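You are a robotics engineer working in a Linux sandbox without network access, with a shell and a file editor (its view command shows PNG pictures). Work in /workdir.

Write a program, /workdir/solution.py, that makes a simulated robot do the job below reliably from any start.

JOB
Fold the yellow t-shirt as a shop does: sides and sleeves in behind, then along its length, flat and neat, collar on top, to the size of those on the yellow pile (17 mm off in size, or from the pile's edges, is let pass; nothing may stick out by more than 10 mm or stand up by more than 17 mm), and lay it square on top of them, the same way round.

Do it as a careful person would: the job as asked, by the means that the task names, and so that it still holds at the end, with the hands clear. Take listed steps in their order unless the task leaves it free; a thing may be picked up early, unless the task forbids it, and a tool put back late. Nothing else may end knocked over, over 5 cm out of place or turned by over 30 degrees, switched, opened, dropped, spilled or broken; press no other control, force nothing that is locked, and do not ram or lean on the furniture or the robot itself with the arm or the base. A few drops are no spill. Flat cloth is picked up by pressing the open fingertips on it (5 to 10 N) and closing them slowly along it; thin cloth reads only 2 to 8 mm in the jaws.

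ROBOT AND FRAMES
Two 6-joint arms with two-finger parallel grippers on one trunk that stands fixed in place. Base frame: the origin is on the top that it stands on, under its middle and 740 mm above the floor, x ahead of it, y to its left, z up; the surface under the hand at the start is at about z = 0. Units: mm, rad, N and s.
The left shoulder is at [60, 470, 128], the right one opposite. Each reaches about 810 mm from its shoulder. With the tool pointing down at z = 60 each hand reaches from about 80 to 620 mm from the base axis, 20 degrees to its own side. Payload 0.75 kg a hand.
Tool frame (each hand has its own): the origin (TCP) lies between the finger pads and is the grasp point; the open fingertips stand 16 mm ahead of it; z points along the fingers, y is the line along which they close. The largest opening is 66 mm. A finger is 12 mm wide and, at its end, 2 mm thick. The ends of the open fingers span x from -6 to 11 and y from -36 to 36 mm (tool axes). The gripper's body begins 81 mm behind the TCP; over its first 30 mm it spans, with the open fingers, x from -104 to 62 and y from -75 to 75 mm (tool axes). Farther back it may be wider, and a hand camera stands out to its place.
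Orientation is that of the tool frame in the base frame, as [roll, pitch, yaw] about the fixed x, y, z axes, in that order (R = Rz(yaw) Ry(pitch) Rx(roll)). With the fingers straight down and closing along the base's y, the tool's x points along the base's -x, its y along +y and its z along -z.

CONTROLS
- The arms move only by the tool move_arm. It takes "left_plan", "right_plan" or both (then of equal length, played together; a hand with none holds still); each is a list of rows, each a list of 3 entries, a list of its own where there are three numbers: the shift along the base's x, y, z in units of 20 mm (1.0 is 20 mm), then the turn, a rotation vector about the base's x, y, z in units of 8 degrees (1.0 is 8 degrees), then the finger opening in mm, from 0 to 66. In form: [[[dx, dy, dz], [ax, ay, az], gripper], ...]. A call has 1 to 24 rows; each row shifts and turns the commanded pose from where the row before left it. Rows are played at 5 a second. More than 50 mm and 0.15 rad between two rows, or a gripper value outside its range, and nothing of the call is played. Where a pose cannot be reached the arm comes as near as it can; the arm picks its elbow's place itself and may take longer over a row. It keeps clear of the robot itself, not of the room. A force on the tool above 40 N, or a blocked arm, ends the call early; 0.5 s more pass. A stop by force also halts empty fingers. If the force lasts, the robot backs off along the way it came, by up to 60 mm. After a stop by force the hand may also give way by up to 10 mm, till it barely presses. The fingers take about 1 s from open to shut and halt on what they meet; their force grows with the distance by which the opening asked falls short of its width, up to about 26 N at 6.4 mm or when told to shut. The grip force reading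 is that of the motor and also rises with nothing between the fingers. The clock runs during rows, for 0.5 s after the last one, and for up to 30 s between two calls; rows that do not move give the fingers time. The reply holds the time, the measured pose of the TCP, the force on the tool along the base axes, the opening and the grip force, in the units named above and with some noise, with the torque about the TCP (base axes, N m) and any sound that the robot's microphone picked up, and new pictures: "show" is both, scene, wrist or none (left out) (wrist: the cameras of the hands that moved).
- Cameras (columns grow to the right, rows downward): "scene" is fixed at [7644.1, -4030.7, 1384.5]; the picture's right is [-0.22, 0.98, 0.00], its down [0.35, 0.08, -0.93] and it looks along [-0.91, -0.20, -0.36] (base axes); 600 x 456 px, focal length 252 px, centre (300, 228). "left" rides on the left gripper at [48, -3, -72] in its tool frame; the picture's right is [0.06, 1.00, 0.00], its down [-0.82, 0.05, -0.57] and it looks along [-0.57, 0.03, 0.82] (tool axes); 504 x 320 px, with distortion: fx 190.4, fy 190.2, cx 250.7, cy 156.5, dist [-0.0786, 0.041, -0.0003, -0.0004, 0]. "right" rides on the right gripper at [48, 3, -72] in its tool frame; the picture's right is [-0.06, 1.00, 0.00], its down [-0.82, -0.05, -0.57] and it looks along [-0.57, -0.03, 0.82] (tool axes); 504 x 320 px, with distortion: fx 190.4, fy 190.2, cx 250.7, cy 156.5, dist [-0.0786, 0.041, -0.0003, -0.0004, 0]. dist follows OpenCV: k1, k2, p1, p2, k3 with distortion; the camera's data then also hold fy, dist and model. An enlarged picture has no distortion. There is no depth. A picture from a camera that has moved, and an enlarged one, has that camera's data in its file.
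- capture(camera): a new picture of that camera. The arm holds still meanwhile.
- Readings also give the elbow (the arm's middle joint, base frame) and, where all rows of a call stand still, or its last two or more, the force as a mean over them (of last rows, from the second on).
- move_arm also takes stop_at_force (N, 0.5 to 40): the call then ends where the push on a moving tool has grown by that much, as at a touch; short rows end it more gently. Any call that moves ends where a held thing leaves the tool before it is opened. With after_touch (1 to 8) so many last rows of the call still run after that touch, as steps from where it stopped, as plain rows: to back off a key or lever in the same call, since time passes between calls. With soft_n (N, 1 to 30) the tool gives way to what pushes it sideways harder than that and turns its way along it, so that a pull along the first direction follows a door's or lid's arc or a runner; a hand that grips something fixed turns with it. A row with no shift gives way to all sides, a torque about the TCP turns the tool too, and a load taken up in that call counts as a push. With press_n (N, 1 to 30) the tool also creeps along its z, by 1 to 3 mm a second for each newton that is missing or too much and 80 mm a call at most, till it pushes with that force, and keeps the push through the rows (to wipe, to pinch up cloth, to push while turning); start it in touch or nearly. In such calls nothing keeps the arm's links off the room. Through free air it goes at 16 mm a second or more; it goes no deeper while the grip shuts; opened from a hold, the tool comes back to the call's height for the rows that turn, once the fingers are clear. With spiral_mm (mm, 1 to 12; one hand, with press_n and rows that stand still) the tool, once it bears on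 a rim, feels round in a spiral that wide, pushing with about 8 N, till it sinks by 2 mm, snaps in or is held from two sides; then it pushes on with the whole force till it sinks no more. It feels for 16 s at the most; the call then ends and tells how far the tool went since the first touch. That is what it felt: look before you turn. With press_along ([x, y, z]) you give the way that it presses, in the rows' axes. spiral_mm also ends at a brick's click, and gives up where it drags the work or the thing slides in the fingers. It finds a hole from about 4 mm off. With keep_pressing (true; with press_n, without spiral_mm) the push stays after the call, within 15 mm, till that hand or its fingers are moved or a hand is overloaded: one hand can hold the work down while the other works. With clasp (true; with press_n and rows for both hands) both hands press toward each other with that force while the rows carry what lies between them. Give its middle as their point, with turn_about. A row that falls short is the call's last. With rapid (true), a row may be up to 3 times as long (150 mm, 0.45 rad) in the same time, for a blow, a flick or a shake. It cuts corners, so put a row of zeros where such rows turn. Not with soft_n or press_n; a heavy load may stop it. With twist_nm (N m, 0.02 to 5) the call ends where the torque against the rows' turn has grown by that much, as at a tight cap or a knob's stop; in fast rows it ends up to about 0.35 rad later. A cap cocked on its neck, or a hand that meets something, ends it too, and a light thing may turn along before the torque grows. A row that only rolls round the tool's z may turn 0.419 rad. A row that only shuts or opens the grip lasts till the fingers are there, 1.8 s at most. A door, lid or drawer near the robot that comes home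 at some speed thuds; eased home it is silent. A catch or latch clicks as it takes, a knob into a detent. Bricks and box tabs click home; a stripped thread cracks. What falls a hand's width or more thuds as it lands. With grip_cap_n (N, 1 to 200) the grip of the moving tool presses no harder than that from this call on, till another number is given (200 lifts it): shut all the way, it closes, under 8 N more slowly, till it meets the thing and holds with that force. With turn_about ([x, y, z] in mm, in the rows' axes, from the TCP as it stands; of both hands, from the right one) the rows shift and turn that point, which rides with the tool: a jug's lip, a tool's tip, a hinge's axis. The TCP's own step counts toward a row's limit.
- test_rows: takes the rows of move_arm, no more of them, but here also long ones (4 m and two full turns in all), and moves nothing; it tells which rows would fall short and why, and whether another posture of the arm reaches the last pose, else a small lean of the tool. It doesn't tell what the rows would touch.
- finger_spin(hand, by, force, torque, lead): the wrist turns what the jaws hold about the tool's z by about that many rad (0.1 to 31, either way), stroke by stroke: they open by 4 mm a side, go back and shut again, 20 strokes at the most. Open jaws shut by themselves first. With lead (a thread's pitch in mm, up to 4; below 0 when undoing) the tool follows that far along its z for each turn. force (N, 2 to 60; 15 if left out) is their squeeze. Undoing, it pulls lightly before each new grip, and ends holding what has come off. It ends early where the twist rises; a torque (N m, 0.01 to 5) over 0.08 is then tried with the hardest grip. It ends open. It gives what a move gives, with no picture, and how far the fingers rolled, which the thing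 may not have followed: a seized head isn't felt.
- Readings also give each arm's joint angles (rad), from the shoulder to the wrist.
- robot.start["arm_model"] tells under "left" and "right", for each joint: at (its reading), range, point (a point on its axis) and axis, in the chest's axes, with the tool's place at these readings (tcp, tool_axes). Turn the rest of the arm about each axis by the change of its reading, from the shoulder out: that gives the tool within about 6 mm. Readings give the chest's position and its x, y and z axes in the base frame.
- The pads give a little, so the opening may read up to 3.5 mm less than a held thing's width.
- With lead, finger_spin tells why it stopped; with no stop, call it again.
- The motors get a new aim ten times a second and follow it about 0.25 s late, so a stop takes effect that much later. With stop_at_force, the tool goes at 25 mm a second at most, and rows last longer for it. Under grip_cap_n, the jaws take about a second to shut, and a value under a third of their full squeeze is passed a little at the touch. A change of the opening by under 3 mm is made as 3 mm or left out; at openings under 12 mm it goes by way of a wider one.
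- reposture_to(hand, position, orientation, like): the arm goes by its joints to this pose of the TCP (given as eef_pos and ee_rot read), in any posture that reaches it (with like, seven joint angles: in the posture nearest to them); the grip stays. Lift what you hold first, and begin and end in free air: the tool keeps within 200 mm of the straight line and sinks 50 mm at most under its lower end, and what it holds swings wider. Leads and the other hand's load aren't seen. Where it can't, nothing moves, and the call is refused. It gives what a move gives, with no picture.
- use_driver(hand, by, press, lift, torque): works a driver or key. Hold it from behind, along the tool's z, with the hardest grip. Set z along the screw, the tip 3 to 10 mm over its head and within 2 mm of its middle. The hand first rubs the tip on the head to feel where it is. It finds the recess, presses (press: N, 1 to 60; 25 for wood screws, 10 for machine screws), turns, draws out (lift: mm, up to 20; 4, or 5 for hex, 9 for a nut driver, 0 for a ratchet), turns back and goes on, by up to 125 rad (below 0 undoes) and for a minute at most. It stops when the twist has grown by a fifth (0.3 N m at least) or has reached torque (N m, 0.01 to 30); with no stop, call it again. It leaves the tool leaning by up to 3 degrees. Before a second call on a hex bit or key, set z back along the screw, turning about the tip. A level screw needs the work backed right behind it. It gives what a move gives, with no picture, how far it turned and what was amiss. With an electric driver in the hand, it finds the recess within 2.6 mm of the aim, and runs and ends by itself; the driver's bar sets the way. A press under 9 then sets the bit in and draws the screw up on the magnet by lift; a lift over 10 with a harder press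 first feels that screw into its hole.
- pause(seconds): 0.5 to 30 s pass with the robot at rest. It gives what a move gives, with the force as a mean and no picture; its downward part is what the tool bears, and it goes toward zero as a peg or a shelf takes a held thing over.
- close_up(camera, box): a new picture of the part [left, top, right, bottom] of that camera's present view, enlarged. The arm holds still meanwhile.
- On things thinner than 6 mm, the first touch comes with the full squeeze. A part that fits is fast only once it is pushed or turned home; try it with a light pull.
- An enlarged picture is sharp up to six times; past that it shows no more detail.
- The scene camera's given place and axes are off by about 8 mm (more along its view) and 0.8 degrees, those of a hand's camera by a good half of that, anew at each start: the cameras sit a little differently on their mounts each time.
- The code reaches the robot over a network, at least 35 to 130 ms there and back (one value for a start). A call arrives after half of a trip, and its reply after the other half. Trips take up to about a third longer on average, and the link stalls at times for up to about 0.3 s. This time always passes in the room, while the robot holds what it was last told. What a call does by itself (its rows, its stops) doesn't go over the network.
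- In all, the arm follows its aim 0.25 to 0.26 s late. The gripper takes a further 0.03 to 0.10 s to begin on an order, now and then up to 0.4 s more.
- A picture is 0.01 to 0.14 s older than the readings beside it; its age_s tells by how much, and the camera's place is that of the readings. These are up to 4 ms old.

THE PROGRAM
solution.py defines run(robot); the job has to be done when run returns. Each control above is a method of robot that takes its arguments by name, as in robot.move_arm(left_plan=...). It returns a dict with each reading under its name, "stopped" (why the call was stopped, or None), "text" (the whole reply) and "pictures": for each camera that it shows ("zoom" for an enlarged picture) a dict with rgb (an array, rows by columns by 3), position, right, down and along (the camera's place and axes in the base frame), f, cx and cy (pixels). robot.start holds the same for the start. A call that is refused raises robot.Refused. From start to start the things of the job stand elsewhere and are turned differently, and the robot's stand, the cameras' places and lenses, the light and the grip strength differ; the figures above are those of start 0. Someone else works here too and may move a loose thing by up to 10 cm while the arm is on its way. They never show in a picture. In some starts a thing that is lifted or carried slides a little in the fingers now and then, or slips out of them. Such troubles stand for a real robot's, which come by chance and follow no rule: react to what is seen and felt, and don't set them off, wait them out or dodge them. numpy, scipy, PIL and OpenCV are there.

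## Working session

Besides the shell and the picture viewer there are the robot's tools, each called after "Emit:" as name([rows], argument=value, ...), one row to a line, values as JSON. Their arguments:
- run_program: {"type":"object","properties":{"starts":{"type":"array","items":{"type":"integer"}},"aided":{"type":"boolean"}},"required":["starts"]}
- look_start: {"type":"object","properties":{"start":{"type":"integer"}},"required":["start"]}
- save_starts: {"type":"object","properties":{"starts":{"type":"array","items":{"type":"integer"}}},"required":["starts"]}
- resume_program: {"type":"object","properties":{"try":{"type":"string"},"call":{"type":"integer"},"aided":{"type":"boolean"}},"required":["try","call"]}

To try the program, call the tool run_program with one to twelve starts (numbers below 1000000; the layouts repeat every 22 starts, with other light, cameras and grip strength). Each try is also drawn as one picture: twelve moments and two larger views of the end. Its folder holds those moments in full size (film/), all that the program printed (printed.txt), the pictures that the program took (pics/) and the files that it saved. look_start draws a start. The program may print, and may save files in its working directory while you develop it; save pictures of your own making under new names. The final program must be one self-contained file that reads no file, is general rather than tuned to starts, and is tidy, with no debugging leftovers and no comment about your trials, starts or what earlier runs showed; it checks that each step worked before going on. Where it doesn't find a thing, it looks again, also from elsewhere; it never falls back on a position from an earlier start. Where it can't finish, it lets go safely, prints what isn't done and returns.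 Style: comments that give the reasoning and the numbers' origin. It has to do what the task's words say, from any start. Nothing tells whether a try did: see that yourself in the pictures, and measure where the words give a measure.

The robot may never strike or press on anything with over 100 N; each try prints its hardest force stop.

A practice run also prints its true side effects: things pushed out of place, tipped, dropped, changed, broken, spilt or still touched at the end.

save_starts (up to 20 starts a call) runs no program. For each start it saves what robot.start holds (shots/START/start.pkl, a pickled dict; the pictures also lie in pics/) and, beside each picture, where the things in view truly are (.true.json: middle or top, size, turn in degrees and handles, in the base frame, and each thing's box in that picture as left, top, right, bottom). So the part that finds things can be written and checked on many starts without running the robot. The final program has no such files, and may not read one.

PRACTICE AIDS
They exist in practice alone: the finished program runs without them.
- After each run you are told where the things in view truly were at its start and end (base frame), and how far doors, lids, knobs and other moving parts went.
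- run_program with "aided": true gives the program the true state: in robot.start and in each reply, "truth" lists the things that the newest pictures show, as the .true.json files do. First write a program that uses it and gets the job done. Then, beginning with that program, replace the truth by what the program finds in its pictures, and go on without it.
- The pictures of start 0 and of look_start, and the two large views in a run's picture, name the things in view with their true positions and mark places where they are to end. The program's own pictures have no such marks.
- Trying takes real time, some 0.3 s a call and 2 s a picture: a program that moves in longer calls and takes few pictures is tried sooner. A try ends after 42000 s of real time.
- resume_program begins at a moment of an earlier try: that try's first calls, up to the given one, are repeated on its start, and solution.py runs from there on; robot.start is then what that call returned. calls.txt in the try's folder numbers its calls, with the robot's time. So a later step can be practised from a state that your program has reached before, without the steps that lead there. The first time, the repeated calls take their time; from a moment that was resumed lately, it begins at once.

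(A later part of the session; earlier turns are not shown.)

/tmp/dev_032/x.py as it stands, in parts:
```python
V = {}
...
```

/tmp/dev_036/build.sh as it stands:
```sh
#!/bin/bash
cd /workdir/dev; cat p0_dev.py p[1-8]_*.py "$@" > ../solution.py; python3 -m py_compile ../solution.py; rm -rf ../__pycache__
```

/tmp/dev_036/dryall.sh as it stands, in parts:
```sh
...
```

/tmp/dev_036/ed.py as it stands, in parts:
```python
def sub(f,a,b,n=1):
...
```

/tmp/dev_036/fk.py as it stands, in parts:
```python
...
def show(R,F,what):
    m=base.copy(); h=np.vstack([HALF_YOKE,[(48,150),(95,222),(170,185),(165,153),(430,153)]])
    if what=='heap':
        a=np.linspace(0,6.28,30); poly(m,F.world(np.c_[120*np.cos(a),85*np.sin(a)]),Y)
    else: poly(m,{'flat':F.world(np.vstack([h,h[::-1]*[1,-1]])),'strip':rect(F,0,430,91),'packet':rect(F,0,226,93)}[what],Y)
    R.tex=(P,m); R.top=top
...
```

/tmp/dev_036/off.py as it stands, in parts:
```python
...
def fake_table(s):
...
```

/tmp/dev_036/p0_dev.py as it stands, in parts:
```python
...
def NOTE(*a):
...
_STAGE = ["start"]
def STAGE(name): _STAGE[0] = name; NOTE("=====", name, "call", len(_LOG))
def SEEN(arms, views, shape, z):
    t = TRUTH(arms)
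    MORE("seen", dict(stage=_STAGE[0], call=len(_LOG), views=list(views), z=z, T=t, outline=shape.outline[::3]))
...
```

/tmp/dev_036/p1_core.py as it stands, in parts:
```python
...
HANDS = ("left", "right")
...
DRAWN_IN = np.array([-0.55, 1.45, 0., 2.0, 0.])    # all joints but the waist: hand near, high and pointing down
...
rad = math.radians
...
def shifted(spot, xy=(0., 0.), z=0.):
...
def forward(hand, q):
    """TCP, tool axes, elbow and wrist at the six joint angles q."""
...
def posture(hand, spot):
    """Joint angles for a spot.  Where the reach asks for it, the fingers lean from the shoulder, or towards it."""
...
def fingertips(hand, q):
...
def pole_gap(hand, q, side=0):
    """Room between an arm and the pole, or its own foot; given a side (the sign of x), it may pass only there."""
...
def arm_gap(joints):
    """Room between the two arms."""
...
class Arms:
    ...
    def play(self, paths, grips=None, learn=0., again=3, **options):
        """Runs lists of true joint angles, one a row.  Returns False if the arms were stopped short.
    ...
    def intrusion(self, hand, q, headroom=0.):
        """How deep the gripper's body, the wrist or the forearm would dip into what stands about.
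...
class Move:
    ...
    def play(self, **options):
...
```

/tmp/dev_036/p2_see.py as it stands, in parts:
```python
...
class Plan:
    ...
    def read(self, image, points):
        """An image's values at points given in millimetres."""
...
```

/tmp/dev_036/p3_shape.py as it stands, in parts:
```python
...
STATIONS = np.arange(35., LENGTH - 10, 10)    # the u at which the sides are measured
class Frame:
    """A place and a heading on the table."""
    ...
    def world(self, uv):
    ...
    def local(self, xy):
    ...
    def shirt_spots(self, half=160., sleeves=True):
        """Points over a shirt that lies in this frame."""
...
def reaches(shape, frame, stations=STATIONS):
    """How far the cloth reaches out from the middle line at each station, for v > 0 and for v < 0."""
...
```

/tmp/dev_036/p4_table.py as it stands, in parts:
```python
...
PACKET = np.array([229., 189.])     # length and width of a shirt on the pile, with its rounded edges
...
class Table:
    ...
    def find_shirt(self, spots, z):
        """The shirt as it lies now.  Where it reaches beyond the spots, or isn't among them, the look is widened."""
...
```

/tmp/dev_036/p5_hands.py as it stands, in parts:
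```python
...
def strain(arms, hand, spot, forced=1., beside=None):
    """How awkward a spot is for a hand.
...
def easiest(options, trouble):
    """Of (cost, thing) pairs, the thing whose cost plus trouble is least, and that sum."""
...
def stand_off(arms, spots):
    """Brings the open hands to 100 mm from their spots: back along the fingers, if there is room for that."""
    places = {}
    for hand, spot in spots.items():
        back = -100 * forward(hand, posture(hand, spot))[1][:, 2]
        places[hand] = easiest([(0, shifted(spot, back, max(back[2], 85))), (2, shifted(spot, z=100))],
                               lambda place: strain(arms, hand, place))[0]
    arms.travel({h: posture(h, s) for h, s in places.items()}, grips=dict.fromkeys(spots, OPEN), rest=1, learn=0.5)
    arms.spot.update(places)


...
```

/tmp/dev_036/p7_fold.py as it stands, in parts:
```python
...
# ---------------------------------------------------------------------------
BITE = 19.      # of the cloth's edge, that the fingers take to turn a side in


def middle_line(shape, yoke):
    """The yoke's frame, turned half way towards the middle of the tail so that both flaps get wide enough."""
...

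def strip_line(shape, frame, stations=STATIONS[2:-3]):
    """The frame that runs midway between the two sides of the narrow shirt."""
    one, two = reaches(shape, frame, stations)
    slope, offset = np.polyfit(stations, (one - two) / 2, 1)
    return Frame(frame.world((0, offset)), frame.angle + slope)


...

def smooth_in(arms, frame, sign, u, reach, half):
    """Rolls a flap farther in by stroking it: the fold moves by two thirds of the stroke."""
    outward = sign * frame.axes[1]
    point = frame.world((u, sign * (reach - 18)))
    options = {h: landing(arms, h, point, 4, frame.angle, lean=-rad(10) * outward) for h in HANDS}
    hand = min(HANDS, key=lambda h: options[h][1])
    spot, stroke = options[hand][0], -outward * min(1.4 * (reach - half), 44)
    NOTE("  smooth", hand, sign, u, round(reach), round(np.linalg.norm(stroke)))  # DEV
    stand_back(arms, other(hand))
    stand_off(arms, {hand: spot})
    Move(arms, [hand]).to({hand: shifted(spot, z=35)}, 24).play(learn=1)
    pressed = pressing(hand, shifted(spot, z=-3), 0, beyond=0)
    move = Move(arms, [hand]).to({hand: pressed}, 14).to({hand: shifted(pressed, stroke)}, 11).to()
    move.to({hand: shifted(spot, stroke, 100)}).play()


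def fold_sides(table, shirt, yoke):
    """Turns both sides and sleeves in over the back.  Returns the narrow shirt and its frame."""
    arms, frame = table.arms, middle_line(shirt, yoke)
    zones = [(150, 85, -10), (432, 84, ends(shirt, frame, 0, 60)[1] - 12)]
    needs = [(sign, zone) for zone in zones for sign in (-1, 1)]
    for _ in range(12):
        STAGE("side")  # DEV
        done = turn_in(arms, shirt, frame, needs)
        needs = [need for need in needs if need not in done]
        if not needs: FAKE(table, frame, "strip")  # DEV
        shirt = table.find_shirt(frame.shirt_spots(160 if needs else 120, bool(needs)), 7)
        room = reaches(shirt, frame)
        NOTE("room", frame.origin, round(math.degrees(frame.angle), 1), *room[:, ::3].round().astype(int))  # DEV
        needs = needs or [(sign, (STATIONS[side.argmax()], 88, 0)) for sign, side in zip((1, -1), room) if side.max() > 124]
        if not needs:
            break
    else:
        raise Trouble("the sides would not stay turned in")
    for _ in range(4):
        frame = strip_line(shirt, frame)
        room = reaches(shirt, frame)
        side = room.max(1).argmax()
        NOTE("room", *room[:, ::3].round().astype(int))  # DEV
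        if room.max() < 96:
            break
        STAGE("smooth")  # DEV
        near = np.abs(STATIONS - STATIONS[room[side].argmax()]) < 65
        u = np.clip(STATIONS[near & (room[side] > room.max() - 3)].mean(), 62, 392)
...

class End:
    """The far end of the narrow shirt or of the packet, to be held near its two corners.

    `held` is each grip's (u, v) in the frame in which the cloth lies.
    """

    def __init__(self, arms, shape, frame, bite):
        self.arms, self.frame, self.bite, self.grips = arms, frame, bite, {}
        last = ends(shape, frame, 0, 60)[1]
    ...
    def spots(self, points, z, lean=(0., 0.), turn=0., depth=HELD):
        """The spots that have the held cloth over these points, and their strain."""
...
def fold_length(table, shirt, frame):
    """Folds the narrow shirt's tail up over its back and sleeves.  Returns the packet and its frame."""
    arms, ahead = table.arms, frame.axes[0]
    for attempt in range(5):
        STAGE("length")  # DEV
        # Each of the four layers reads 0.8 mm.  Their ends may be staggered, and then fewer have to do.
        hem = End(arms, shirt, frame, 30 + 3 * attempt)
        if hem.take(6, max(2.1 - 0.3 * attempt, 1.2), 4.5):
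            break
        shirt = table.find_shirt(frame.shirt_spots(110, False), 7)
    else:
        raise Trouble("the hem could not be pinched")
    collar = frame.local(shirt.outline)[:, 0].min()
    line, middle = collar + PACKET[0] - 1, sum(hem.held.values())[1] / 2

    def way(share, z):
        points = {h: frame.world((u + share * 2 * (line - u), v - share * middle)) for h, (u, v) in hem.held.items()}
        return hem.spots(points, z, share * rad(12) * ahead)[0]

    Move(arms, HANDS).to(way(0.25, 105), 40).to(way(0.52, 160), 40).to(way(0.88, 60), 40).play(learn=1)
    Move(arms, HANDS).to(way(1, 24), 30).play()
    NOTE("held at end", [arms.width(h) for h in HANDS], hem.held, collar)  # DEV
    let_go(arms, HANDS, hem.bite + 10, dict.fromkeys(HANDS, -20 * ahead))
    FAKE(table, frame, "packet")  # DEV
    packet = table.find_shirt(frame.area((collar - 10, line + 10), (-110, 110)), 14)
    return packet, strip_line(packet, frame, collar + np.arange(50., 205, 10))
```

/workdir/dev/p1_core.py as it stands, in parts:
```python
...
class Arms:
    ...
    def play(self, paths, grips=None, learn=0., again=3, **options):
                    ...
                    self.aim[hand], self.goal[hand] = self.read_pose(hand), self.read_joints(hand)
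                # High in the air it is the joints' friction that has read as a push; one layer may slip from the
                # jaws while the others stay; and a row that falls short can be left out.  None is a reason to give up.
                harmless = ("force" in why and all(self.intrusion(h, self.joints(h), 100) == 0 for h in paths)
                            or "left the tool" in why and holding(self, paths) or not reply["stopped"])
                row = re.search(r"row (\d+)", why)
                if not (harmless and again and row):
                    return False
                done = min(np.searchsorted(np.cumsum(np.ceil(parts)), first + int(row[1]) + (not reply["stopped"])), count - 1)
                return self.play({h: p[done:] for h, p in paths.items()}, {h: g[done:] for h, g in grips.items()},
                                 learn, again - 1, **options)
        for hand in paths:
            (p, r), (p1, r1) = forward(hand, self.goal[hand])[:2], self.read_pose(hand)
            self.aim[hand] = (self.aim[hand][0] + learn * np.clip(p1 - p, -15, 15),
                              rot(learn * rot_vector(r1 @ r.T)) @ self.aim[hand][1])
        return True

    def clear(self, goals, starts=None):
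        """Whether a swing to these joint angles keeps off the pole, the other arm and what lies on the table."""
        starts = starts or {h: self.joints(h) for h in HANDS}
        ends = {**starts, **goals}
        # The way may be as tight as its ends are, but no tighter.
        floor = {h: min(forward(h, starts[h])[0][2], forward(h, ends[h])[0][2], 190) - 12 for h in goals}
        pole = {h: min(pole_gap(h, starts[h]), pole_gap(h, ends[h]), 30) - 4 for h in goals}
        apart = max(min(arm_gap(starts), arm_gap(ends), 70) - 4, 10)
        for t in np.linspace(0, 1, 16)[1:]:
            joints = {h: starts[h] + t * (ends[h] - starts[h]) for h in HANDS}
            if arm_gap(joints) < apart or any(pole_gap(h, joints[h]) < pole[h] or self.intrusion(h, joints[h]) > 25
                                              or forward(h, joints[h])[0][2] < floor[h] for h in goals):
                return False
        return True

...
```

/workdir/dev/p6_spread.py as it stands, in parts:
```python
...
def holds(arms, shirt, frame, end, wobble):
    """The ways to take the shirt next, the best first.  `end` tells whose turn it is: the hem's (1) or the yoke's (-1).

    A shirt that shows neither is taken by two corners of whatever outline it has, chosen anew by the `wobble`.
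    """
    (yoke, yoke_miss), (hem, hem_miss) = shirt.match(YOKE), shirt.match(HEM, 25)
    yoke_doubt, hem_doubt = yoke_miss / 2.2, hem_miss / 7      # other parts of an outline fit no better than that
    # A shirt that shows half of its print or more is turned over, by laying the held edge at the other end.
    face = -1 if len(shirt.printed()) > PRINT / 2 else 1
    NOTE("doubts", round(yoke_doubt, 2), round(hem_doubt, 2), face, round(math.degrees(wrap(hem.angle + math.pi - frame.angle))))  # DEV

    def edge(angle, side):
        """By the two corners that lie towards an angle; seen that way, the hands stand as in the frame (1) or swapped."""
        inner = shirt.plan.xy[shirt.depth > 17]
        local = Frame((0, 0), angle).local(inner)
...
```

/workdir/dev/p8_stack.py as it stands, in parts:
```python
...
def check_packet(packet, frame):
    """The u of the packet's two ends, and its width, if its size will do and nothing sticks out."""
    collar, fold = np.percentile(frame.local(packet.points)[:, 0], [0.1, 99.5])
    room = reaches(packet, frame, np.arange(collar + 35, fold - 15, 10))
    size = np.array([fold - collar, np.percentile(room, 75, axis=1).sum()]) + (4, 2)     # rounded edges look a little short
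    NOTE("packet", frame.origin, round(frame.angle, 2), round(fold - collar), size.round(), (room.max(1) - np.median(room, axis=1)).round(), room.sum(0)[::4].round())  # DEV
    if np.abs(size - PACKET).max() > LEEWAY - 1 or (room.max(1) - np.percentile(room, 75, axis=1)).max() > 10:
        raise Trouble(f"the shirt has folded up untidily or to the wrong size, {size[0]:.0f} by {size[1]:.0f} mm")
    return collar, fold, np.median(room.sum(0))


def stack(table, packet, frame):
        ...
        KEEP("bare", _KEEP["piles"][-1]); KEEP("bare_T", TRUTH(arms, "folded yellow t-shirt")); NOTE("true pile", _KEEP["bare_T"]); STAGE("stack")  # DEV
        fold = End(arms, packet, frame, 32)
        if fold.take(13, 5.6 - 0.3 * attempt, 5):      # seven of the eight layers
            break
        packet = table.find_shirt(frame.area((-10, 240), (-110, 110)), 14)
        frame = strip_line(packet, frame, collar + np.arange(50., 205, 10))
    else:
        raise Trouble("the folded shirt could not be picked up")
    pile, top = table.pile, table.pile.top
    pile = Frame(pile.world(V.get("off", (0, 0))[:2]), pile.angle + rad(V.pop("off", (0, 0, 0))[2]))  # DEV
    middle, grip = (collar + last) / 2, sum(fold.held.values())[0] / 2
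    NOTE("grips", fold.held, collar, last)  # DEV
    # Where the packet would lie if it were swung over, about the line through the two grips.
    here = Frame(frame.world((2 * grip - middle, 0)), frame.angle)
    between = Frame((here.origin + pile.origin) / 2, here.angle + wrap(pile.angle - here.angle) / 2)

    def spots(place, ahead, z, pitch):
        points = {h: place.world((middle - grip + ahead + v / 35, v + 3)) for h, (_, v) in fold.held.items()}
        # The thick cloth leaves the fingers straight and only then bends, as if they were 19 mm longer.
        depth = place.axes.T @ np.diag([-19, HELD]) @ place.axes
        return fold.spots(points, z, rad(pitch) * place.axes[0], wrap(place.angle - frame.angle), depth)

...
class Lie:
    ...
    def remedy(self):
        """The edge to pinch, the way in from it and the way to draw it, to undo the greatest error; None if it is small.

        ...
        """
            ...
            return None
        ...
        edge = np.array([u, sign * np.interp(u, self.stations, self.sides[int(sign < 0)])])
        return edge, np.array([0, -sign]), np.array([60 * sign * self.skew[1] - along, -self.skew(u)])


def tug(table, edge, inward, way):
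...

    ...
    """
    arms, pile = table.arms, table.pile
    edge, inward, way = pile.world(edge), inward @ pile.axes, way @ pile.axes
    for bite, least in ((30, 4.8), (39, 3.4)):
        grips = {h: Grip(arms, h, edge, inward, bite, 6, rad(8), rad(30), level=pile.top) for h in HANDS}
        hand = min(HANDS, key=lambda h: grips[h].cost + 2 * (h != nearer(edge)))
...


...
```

View /tmp/a.png

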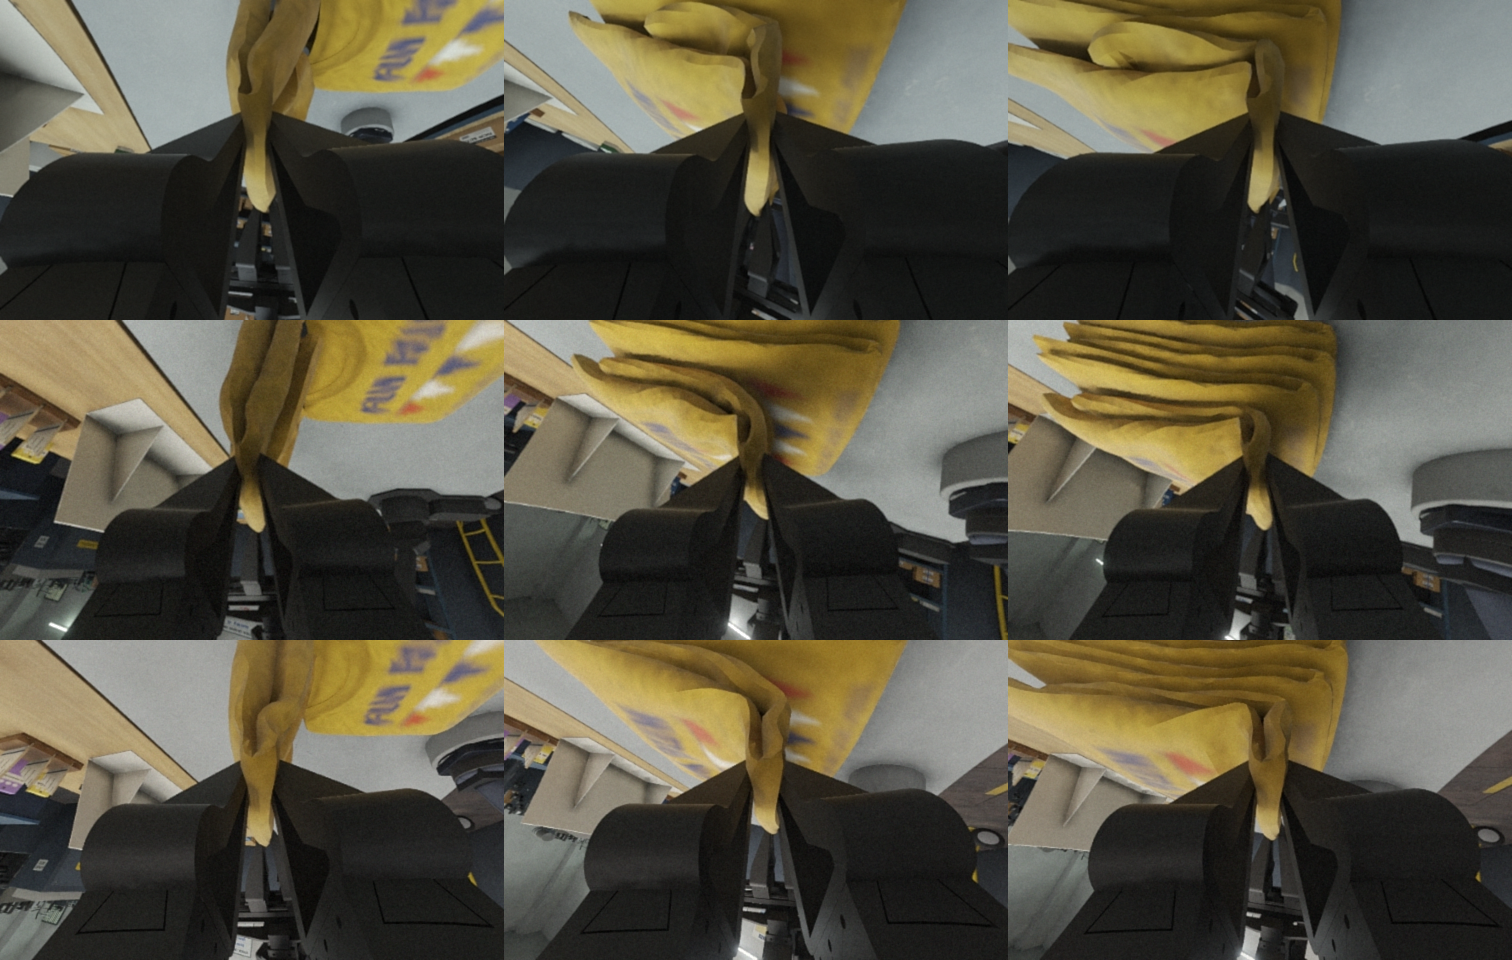

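```bash
cd /workdir/dev && python3 - <<'E'
from off import *
g={'left': np.array([-1.11,  0.66,  1.08,  0.28,  0.99, -0.62]), 'right': np.array([ 1.49,  0.72,  0.86, -0.17,  1.61,  1.82])}
print(arm_gap(g),[ (pole_gap(h,g[h]),fingertips(h,g[h])) for h in HANDS])
T=fake_table(1); A=T.arms
t={h:np.r_[g[h][0],DRAWN_IN] for h in HANDS}
for s in np.linspace(0,1,11):
    j={h:t[h]+s*(g[h]-t[h]) for h in HANDS}; print(round(arm_gap(j)),[(round(pole_gap(h,j[h])),round(A.intrusion(h,j[h]))) for h in HANDS])
E
```

```text
7.027042248508778 [(np.float64(229.5444290893421), array([378.01, -58.35,  86.66])), (np.float64(81.17917904714858), array([139.37,  57.8 ,  98.58]))]
446 [(256, 0), (256, 0)]
362 [(260, 0), (250, 0)]
283 [(261, 0), (211, 0)]
212 [(262, 0), (178, 0)]
142 [(261, 0), (151, 0)]
77 [(259, 0), (134, 0)]
29 [(256, 0), (125, 0)]
11 [(251, 0), (102, 0)]
13 [(245, 0), (89, 0)]
10 [(238, 0), (86, 0)]
7 [(230, 0), (81, 0)]
```

```bash
cd /workdir/dev && cat ed.py && python3 - <<'E'
from ed import sub
sub('p6_spread.py','hem_miss / 7 ','hem_miss / 6 ')
sub('p1_core.py','''                done = min(np.searchsorted(np.cumsum(np.ceil(parts)), first + int(row[1]) + (not reply["stopped"])), count - 1)
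                return self.play({h: p[done:] for h, p in paths.items()}, {h: g[done:] for h, g in grips.items()},
                                 learn, again - 1, **options)''','''                done = np.searchsorted(np.cumsum(np.ceil(parts)), first + int(row[1]) + (not reply["stopped"]))
                return done == count or self.play({h: p[done:] for h, p in paths.items()},
                                                  {h: g[done:] for h, g in grips.items()}, learn, again - 1, **options)''')
sub('p1_core.py','arm_gap(ends), 70) - 4, 10)','arm_gap(ends), 70) - 4, 0)')
sub('p5_hands.py','''    places = {}
    for hand, spot in spots.items():
        back = -100 * forward(hand, posture(hand, spot))[1][:, 2]
        places[hand] = easiest([(0, shifted(spot, back, max(back[2], 85))), (2, shifted(spot, z=100))],
                               lambda place: strain(arms, hand, place))[0]
''','''    places, beside = {}, None
    for hand, spot in spots.items():
        back = -100 * forward(hand, posture(hand, spot))[1][:, 2]
        places[hand] = easiest([(0, shifted(spot, back, max(back[2], 85))), (2, shifted(spot, z=100))],
                               lambda place: strain(arms, hand, place, beside=beside))[0]
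        beside = posture(hand, places[hand])
''')
sub('p7_fold.py','''BITE = 19.      # of the cloth's edge, that the fingers take to turn a side in
''','''BITE = 19.      # of the cloth's edge, that the fingers take to turn a side in
# Half of the narrow shirt's width at each station.  Its ends are kept narrower, as they spread while the packet hangs.
PROFILE = PACKET[1] / 2 - np.interp(np.abs(STATIONS - PACKET[0]), (35, 125), (1.5, 6.5))
''')
sub('p7_fold.py','''def strip_line(shape, frame, stations=STATIONS[2:-3]):
    """The frame that runs midway between the two sides of the narrow shirt."""
    one, two = reaches(shape, frame, stations)
''','''def chest_line(shape, frame):
    """The frame that runs midway between the two sides of the narrow shirt's upper half."""
    stations = frame.local(shape.outline)[:, 0].min() + np.arange(50., 200, 10)
    one, two = reaches(shape, frame, stations)
''')
sub('p7_fold.py','''def smooth_in(arms, frame, sign, u, reach, half):
    """Rolls a flap farther in by stroking it: the fold moves by two thirds of the stroke."""''','''def smooth_in(arms, frame, sign, u, reach, bulge):
    """Rolls a flap farther in by stroking it: the fold follows by two thirds of the stroke, and springs back 6 mm."""''')
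sub('p7_fold.py','min(1.4 * (reach - half), 44)','min(1.5 * (bulge + 6), 44)')
s=open('p7_fold.py').read()
a=s.index("    for _ in range(4):\n        frame = strip_line(shirt, frame)"); b=s.index("class End:")
s=s[:a]+'''    return even_out(table, shirt, frame)


'''+s[b:]
a=s.index("def fold_sides")
s=s[:a]+'''def even_out(table, shirt, frame):
    """Strokes the narrow shirt's sides in where they bulge.  Returns it and its frame."""
    for _ in range(6):
        room = reaches(shirt, frame)
        # The shirt may lie in a slight bend.  That is allowed for only in part, which keeps the collar in the middle.
        bend = np.polyval(np.polyfit(STATIONS[:-3], (room[0] - room[1])[:-3] / 2, 2), STATIONS)
        bulges = room - np.outer((0.7, -0.7), bend) - PROFILE
        side = bulges.max(1).argmax()
        NOTE("room", *room[:, ::3].round().astype(int), bulges.max(1).round())  # DEV
        if bulges.max() < 5:
            break
        STAGE("smooth")  # DEV
        near = np.abs(STATIONS - STATIONS[bulges[side].argmax()]) < 65
        u = np.clip(STATIONS[near & (bulges[side] > bulges.max() - 3)].mean(), 66, 388)    # both fingers on the flap
        under = np.abs(STATIONS - u) < 35
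        smooth_in(table.arms, frame, 1 - 2 * side, u, room[side][under].mean(), bulges[side][under].mean())
        shirt = table.find_shirt(frame.shirt_spots(110, False), 7)
    return shirt, chest_line(shirt, frame)


'''+s[a:]
s=s.replace("strip_line(packet, frame, collar + np.arange(50., 205, 10))","chest_line(packet, frame)")
s=s.replace("zones = [(150, 85, -10), (432, 84,","zones = [(150, V.get(\"half\", 82), V.get(\"pull\", 5)), (432, 81,")
s=s.replace("line, middle = collar + PACKET[0] - 1, sum(hem.held.values())[1] / 2","line = collar + PACKET[0] - 6      # the packet gets that much longer from hanging and being patted\n    middle = sum(hem.held.values())[1] / 2")
open('p7_fold.py','w').write(s)
sub('p8_stack.py',"strip_line(packet, frame, collar + np.arange(50., 205, 10))","chest_line(packet, frame)")
sub('p8_stack.py',"+ (4, 2)     # rounded edges look a little short","+ (10, 6)     # it grows so much by being laid")
sub('p8_stack.py','''    pile, top = table.pile, table.pile.top
''','''    # The hanging end trails towards the side that it comes from, so the packet is held turned against that.
    pile, top = table.pile, table.pile.top
    pile = Frame(pile.origin, pile.angle - rad(3) * np.sign(pile.local(frame.origin)[1]))
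''')
sub('p8_stack.py',"ahead + v / 35, v + 3))","ahead, v))")
sub('p8_stack.py','''        return edge, np.array([0, -sign]), np.array([60 * sign * self.skew[1] - along, -self.skew(u)])
''','''        lengthwise = np.sign(u) * max(np.sign(u) * (60 * sign * self.skew[1] - along), -9)     # more would buckle it
        return edge, np.array([0, -sign]), np.array([lengthwise, -self.skew(u)])
''')
sub('p8_stack.py','''    edge, inward, way = pile.world(edge), inward @ pile.axes, way @ pile.axes
    for bite, least in ((30, 4.8), (39, 3.4)):
''','''    # The second try is nearer to the side's middle, in case the tail ends short.
    first, second = pile.world([edge, (edge + (edge @ inward) * inward) / 2])
    inward, way = inward @ pile.axes, way @ pile.axes
    for edge, bite, least in ((first, 30, 4.8), (second, 37, 3.4)):
''')
E
sed -i 's/^VARIANTS = .*/VARIANTS = {n: dict(pull=(-10, 5, 18)[k % 3]) for k, n in enumerate((0, 5, 6, 7, 9, 13, 14, 18, 20, 12, 16, 17))}/' x.py
sed -i "s/'strip':rect(F,0,430,91),'packet':rect(F,0,226,93)/'strip':rect(F,0,430,88),'packet':rect(F,0,219,90)/" fk.py
grep -n "strip_line" p*.py; ./dryall.sh 0 13 7 12; grep -h -A8 CRASH /tmp/dry/{0,13,7,12}/log.txt
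```

```text
def sub(f,a,b,n=1):
    s=open('/workdir/dev/'+f).read(); assert a in s,(f,a); open('/workdir/dev/'+f,'w').write(s.replace(a,b) if n==0 else s.replace(a,b,n))
--- 0 sim time 266 cpu 18  FAKE: 
--- 13 sim time 262 cpu 17  FAKE:  2 unreachable left 227;
    stack 214 TIGHT arms 30 pole 158 intrusion 0 joints -0.13
    stack 214 TIGHT arms 33 pole 37 intrusion 0 joints -0.13
--- 7 sim time 261 cpu 18  FAKE: 
--- 12 sim time 274 cpu 17  FAKE: 
```

```bash
cd /workdir/dev && python3 - <<'E'
from ed import sub
sub('p0_dev.py','def STAGE(name): _STAGE[0] = name; NOTE("=====", name, "call", len(_LOG))','''def STAGE(name):
    _STAGE[0] = name; NOTE("=====", name, "call", len(_LOG))
    if max(l[2].get("time_s", 0) for l in _LOG) > V.get("limit", 650): raise RuntimeError("limit")''')
E
echo 'VARIANTS[17]["limit"] = 400' >> x.py; ./build.sh x.py
```

```text
(no output)
```

Emit:
run_program(starts=[352,357,358,359,361,365,366,370,372,364,368,369], aided=true)

```text
start 352: the program ran to its end; ended at 394 s after 374 calls; force stops 0; side effects: none; picture: runs/037_start352/film.png
truly, at the start (base frame, mm): yellow t-shirt middle [137.0, 153.0, 24.0], its own corners (two of the hem, then the upper outer ends) [[125.0, 181.0, 1.0], [117.0, 157.0, 1.0], [169.0, 108.0, 1.0], [55.0, 154.0, 7.0]], the middle of its top edge [197.0, 163.0, 10.0], 23% lying open; tape roll middle [491.0, -406.0, 24.0], turned -88.0 degrees; forme leaflet middle [521.0, -697.0, 133.0], turned 2.0 degrees; card box middle [720.0, -378.0, 18.0], turned 100.0 degrees
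truly, at the end (base frame, mm): yellow t-shirt middle [162.0, -214.0, 74.0], its own corners (two of the hem, then the upper outer ends) [[214.0, -142.0, 70.0], [263.0, -215.0, 69.0], [166.0, -148.0, 80.0], [225.0, -234.0, 71.0]], the middle of its top edge [268.0, -159.0, 63.0], 29% lying open; folded yellow t-shirt middle [167.0, -211.0, 52.0], turned -59.0 degrees; folded yellow t-shirt middle [166.0, -216.0, 31.0], turned -58.0 degrees; folded yellow t-shirt middle [174.0, -218.0, 10.0], turned -60.0 degrees
The shirt is folded and lies on the pile.

start 357: the program ran to its end; ended at 347 s after 379 calls; force stops 0; side effects: none; picture: runs/037_start357/film.png
truly, at the start (base frame, mm): yellow t-shirt middle [175.0, 26.0, 24.0], its own corners (two of the hem, then the upper outer ends) [[165.0, 55.0, 1.0], [155.0, 32.0, 1.0], [201.0, -22.0, 1.0], [93.0, 37.0, 7.0]], the middle of its top edge [235.0, 29.0, 10.0], 23% lying open; folded yellow t-shirt middle [197.0, -212.0, 52.0], turned -124.0 degrees; folded yellow t-shirt middle [194.0, -207.0, 31.0], turned -123.0 degrees; folded yellow t-shirt middle [196.0, -216.0, 10.0], turned -126.0 degrees
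truly, at the end (base frame, mm): yellow t-shirt middle [195.0, -212.0, 75.0], its own corners (two of the hem, then the upper outer ends) [[282.0, -254.0, 76.0], [227.0, -304.0, 70.0], [205.0, -203.0, 83.0], [245.0, -226.0, 74.0]], the middle of its top edge [301.0, -264.0, 68.0], 28% lying open; folded yellow t-shirt middle [197.0, -212.0, 52.0], turned -124.0 degrees; folded yellow t-shirt middle [194.0, -207.0, 31.0], turned -123.0 degrees; folded yellow t-shirt middle [196.0, -216.0, 10.0], turned -126.0 degrees
The shirt is folded and lies on the pile.

start 358: the program ran to its end; ended at 431 s after 433 calls; force stops 0; side effects: none; picture: runs/037_start358/film.png
truly, at the start (base frame, mm): yellow t-shirt middle [170.0, 146.0, 24.0], its own corners (two of the hem, then the upper outer ends) [[171.0, 177.0, 1.0], [154.0, 159.0, 1.0], [179.0, 92.0, 1.0], [97.0, 184.0, 7.0]], the middle of its top edge [228.0, 130.0, 10.0], 23% lying open; tape roll middle [328.0, -565.0, 24.0], turned -104.0 degrees; card box middle [556.0, -602.0, 18.0], turned 84.0 degrees; forme leaflet middle [277.0, -853.0, 133.0], turned -14.0 degrees
truly, at the end (base frame, mm): yellow t-shirt middle [194.0, -174.0, 74.0], its own corners (two of the hem, then the upper outer ends) [[289.0, -119.0, 68.0], [248.0, -288.0, 73.0], [253.0, -219.0, 74.0], [216.0, -227.0, 73.0]], the middle of its top edge [319.0, -189.0, 65.0], 31% lying open; folded yellow t-shirt middle [203.0, -176.0, 52.0], turned -103.0 degrees; folded yellow t-shirt middle [205.0, -175.0, 31.0], turned -102.0 degrees; folded yellow t-shirt middle [206.0, -183.0, 10.0], turned -105.0 degrees
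The shirt is folded and lies on the pile.

start 359: the program ran to its end; ended at 356 s after 334 calls; force stops 0; side effects: none; picture: runs/037_start359/film.png
truly, at the start (base frame, mm): tape roll middle [468.0, -520.0, 24.0], turned -97.0 degrees; card box middle [699.0, -528.0, 18.0], turned 91.0 degrees; forme leaflet middle [452.0, -811.0, 133.0], turned -7.0 degrees; folded yellow t-shirt middle [226.0, -151.0, 52.0], turned -99.0 degrees; folded yellow t-shirt middle [225.0, -152.0, 31.0], turned -98.0 degrees; folded yellow t-shirt middle [230.0, -160.0, 10.0], turned -101.0 degrees
truly, at the end (base frame, mm): yellow t-shirt middle [219.0, -149.0, 74.0], its own corners (two of the hem, then the upper outer ends) [[308.0, -134.0, 68.0], [285.0, -202.0, 69.0], [265.0, -204.0, 82.0], [231.0, -159.0, 67.0]], the middle of its top edge [340.0, -159.0, 63.0], 28% lying open; folded yellow t-shirt middle [226.0, -151.0, 52.0], turned -99.0 degrees; folded yellow t-shirt middle [225.0, -152.0, 31.0], turned -98.0 degrees; folded yellow t-shirt middle [230.0, -160.0, 10.0], turned -101.0 degrees
The shirt is folded and lies on the pile.

start 361: the program ran to its end; ended at 349 s after 339 calls; force stops 0; side effects: none; picture: runs/037_start361/film.png
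truly, at the start (base frame, mm): yellow t-shirt middle [161.0, 97.0, 24.0], its own corners (two of the hem, then the upper outer ends) [[140.0, 119.0, 1.0], [141.0, 93.0, 1.0], [206.0, 66.0, 1.0], [83.0, 70.0, 7.0]], the middle of its top edge [214.0, 127.0, 10.0], 23% lying open; tape roll middle [545.0, -455.0, 24.0], turned -84.0 degrees; forme leaflet middle [595.0, -743.0, 133.0], turned 6.0 degrees; folded yellow t-shirt middle [125.0, -231.0, 52.0], turned -97.0 degrees; folded yellow t-shirt middle [124.0, -237.0, 31.0], turned -95.0 degrees; folded yellow t-shirt middle [129.0, -242.0, 10.0], turned -98.0 degrees; card box middle [772.0, -411.0, 18.0], turned 104.0 degrees
truly, at the end (base frame, mm): yellow t-shirt middle [110.0, -232.0, 74.0], its own corners (two of the hem, then the upper outer ends) [[216.0, -196.0, 74.0], [187.0, -294.0, 73.0], [95.0, -304.0, 76.0], [123.0, -250.0, 67.0]], the middle of its top edge [227.0, -244.0, 64.0], 28% lying open; folded yellow t-shirt middle [125.0, -231.0, 52.0], turned -97.0 degrees; folded yellow t-shirt middle [124.0, -237.0, 31.0], turned -95.0 degrees; folded yellow t-shirt middle [129.0, -242.0, 10.0], turned -98.0 degrees
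The shirt is folded and lies on the pile.

start 365: the program ran to its end; ended at 380 s after 422 calls; force stops 1, the hardest at 40 N; side effects: none; picture: runs/037_start365/film.png
truly, at the start (base frame, mm): yellow t-shirt middle [195.0, 89.0, 24.0], its own corners (two of the hem, then the upper outer ends) [[177.0, 113.0, 1.0], [174.0, 88.0, 1.0], [235.0, 52.0, 1.0], [114.0, 73.0, 7.0]], the middle of its top edge [251.0, 112.0, 10.0], 24% lying open; tape roll middle [531.0, -497.0, 24.0], turned -90.0 degrees; folded yellow t-shirt middle [229.0, -265.0, 52.0], turned -118.0 degrees; folded yellow t-shirt middle [225.0, -260.0, 31.0], turned -117.0 degrees; folded yellow t-shirt middle [228.0, -268.0, 10.0], turned -120.0 degrees; forme leaflet middle [552.0, -788.0, 133.0], turned 0.0 degrees; card box middle [761.0, -476.0, 18.0], turned 98.0 degrees
truly, at the end (base frame, mm): yellow t-shirt middle [219.0, -257.0, 73.0], its own corners (two of the hem, then the upper outer ends) [[315.0, -233.0, 67.0], [232.0, -386.0, 42.0], [251.0, -291.0, 68.0], [272.0, -247.0, 71.0]], the middle of its top edge [334.0, -303.0, 64.0], 32% lying open; folded yellow t-shirt middle [229.0, -265.0, 52.0], turned -118.0 degrees; folded yellow t-shirt middle [225.0, -260.0, 31.0], turned -117.0 degrees; folded yellow t-shirt middle [228.0, -268.0, 10.0], turned -120.0 degrees
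The shirt is folded and lies on the pile.

start 366: the program ran to its end; ended at 365 s after 378 calls; force stops 0; side effects: none; picture: runs/037_start366/film.png
truly, at the start (base frame, mm): yellow t-shirt middle [168.0, 168.0, 24.0], its own corners (two of the hem, then the upper outer ends) [[147.0, 191.0, 1.0], [147.0, 166.0, 1.0], [211.0, 136.0, 1.0], [89.0, 144.0, 7.0]], the middle of its top edge [221.0, 197.0, 10.0], 23% lying open; tape roll middle [580.0, -421.0, 24.0], turned -84.0 degrees; forme leaflet middle [633.0, -708.0, 133.0], turned 6.0 degrees
truly, at the end (base frame, mm): yellow t-shirt middle [123.0, -188.0, 74.0], its own corners (two of the hem, then the upper outer ends) [[204.0, -131.0, 70.0], [203.0, -236.0, 68.0], [181.0, -236.0, 79.0], [161.0, -214.0, 78.0]], the middle of its top edge [232.0, -139.0, 62.0], 29% lying open; folded yellow t-shirt middle [127.0, -186.0, 52.0], turned -72.0 degrees; folded yellow t-shirt middle [127.0, -182.0, 31.0], turned -71.0 degrees; folded yellow t-shirt middle [135.0, -185.0, 10.0], turned -73.0 degrees
The shirt is folded and lies on the pile.

start 370: the program ran to its end; ended at 490 s after 529 calls; force stops 0; side effects: none; picture: runs/037_start370/film.png
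truly, at the start (base frame, mm): yellow t-shirt middle [174.0, 44.0, 24.0], its own corners (two of the hem, then the upper outer ends) [[161.0, 72.0, 1.0], [154.0, 48.0, 1.0], [207.0, 1.0, 1.0], [92.0, 43.0, 7.0]], the middle of its top edge [234.0, 57.0, 10.0], 23% lying open; tape roll middle [502.0, -528.0, 24.0], turned -90.0 degrees; folded yellow t-shirt middle [251.0, -228.0, 52.0], turned -61.0 degrees; folded yellow t-shirt middle [249.0, -233.0, 31.0], turned -60.0 degrees; folded yellow t-shirt middle [257.0, -235.0, 10.0], turned -63.0 degrees; card box middle [732.0, -507.0, 18.0], turned 98.0 degrees; forme leaflet middle [523.0, -819.0, 133.0], turned 0.0 degrees
truly, at the end (base frame, mm): yellow t-shirt middle [240.0, -231.0, 75.0], its own corners (two of the hem, then the upper outer ends) [[294.0, -126.0, 67.0], [349.0, -247.0, 68.0], [242.0, -166.0, 75.0], [295.0, -270.0, 74.0]], the middle of its top edge [343.0, -168.0, 64.0], 29% lying open; folded yellow t-shirt middle [251.0, -228.0, 52.0], turned -61.0 degrees; folded yellow t-shirt middle [249.0, -233.0, 31.0], turned -60.0 degrees; folded yellow t-shirt middle [257.0, -235.0, 10.0], turned -63.0 degrees
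The shirt is folded and lies on the pile.

start 372: the program ran to its end; ended at 676 s after 696 calls; force stops 2, the hardest at 52 N; side effects: none; picture: runs/037_start372/film.png
truly, at the start (base frame, mm): tape roll middle [445.0, -468.0, 24.0], turned -96.0 degrees; forme leaflet middle [433.0, -760.0, 133.0], turned -6.0 degrees; card box middle [676.0, -473.0, 18.0], turned 92.0 degrees
truly, at the end (base frame, mm): yellow t-shirt middle [394.0, 211.0, 7.0], its own corners (two of the hem, then the upper outer ends) [[518.0, -2.0, 2.0], [235.0, 24.0, 2.0], [178.0, 322.0, 7.0], [622.0, 297.0, 10.0]], the middle of its top edge [390.0, 358.0, 2.0], 83% lying open; folded yellow t-shirt middle [256.0, -124.0, 52.0], turned -118.0 degrees
Beginning again: the folded shirt lies 25 mm from an edge of the pile.
crash

start 364: the program ran to its end; ended at 661 s after 669 calls; force stops 0; side effects: none; picture: runs/037_start364/film.png
truly, at the start (base frame, mm): tape roll middle [355.0, -552.0, 24.0], turned -101.0 degrees; card box middle [584.0, -576.0, 18.0], turned 87.0 degrees; forme leaflet middle [319.0, -842.0, 133.0], turned -11.0 degrees
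truly, at the end (base frame, mm): yellow t-shirt middle [388.0, 116.0, 9.0], its own corners (two of the hem, then the upper outer ends) [[481.0, -46.0, 19.0], [265.0, -32.0, 3.0], [236.0, 147.0, 1.0], [605.0, 232.0, 5.0]], the middle of its top edge [366.0, 275.0, 2.0], 73% lying open; folded yellow t-shirt middle [80.0, -223.0, 52.0], turned -83.0 degrees; folded yellow t-shirt middle [80.0, -227.0, 31.0], turned -81.0 degrees; folded yellow t-shirt middle [88.0, -229.0, 10.0], turned -83.0 degrees
Beginning again: the shirt has folded up untidily or to the wrong size, 218 by 196 mm.
crash

start 368: the program ran to its end; ended at 692 s after 766 calls; force stops 0; side effects: none; picture: runs/037_start368/film.png
truly, at the start (base frame, mm): yellow t-shirt middle [72.0, 226.0, 24.0], its own corners (two of the hem, then the upper outer ends) [[67.0, 257.0, 1.0], [53.0, 235.0, 1.0], [92.0, 176.0, 1.0], [-7.0, 248.0, 7.0]], the middle of its top edge [132.0, 222.0, 10.0], 23% lying open; tape roll middle [495.0, -413.0, 24.0], turned -87.0 degrees; forme leaflet middle [528.0, -703.0, 133.0], turned 3.0 degrees; card box middle [724.0, -383.0, 18.0], turned 101.0 degrees; folded yellow t-shirt middle [253.0, -103.0, 52.0], turned -103.0 degrees; folded yellow t-shirt middle [250.0, -107.0, 31.0], turned -102.0 degrees; folded yellow t-shirt middle [255.0, -112.0, 10.0], turned -104.0 degrees
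truly, at the end (base frame, mm): yellow t-shirt middle [315.0, 193.0, 10.0], its own corners (two of the hem, then the upper outer ends) [[493.0, 215.0, 8.0], [518.0, 89.0, 2.0], [273.0, 110.0, 4.0], [259.0, 326.0, 33.0]], the middle of its top edge [147.0, 151.0, 2.0], 62% lying open; folded yellow t-shirt middle [253.0, -103.0, 52.0], turned -103.0 degrees
Beginning again: the shirt has folded up untidily or to the wrong size, 236 by 205 mm.
crash

start 369: the program ran to its end; ended at 416 s after 415 calls; force stops 0; side effects: none; picture: runs/037_start369/film.png
truly, at the start (base frame, mm): yellow t-shirt middle [20.0, -179.0, 24.0], its own corners (two of the hem, then the upper outer ends) [[22.0, -209.0, 1.0], [38.0, -189.0, 1.0], [5.0, -126.0, 1.0], [97.0, -208.0, 7.0]], the middle of its top edge [-40.0, -169.0, 10.0], 23% lying open
truly, at the end (base frame, mm): yellow t-shirt middle [-306.0, -7.0, 8.0], its own corners (two of the hem, then the upper outer ends) [[-495.0, -155.0, 3.0], [-523.0, 110.0, 3.0], [-174.0, 128.0, 33.0], [-220.0, -156.0, 1.0]], the middle of its top edge [-129.0, 1.0, 2.0], 80% lying open; folded yellow t-shirt middle [38.0, 229.0, 52.0], turned 100.0 degrees; folded yellow t-shirt middle [37.0, 228.0, 31.0], turned 101.0 degrees; folded yellow t-shirt middle [32.0, 235.0, 10.0], turned 99.0 degrees
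Beginning again: the arms have no clear way.
crash
```

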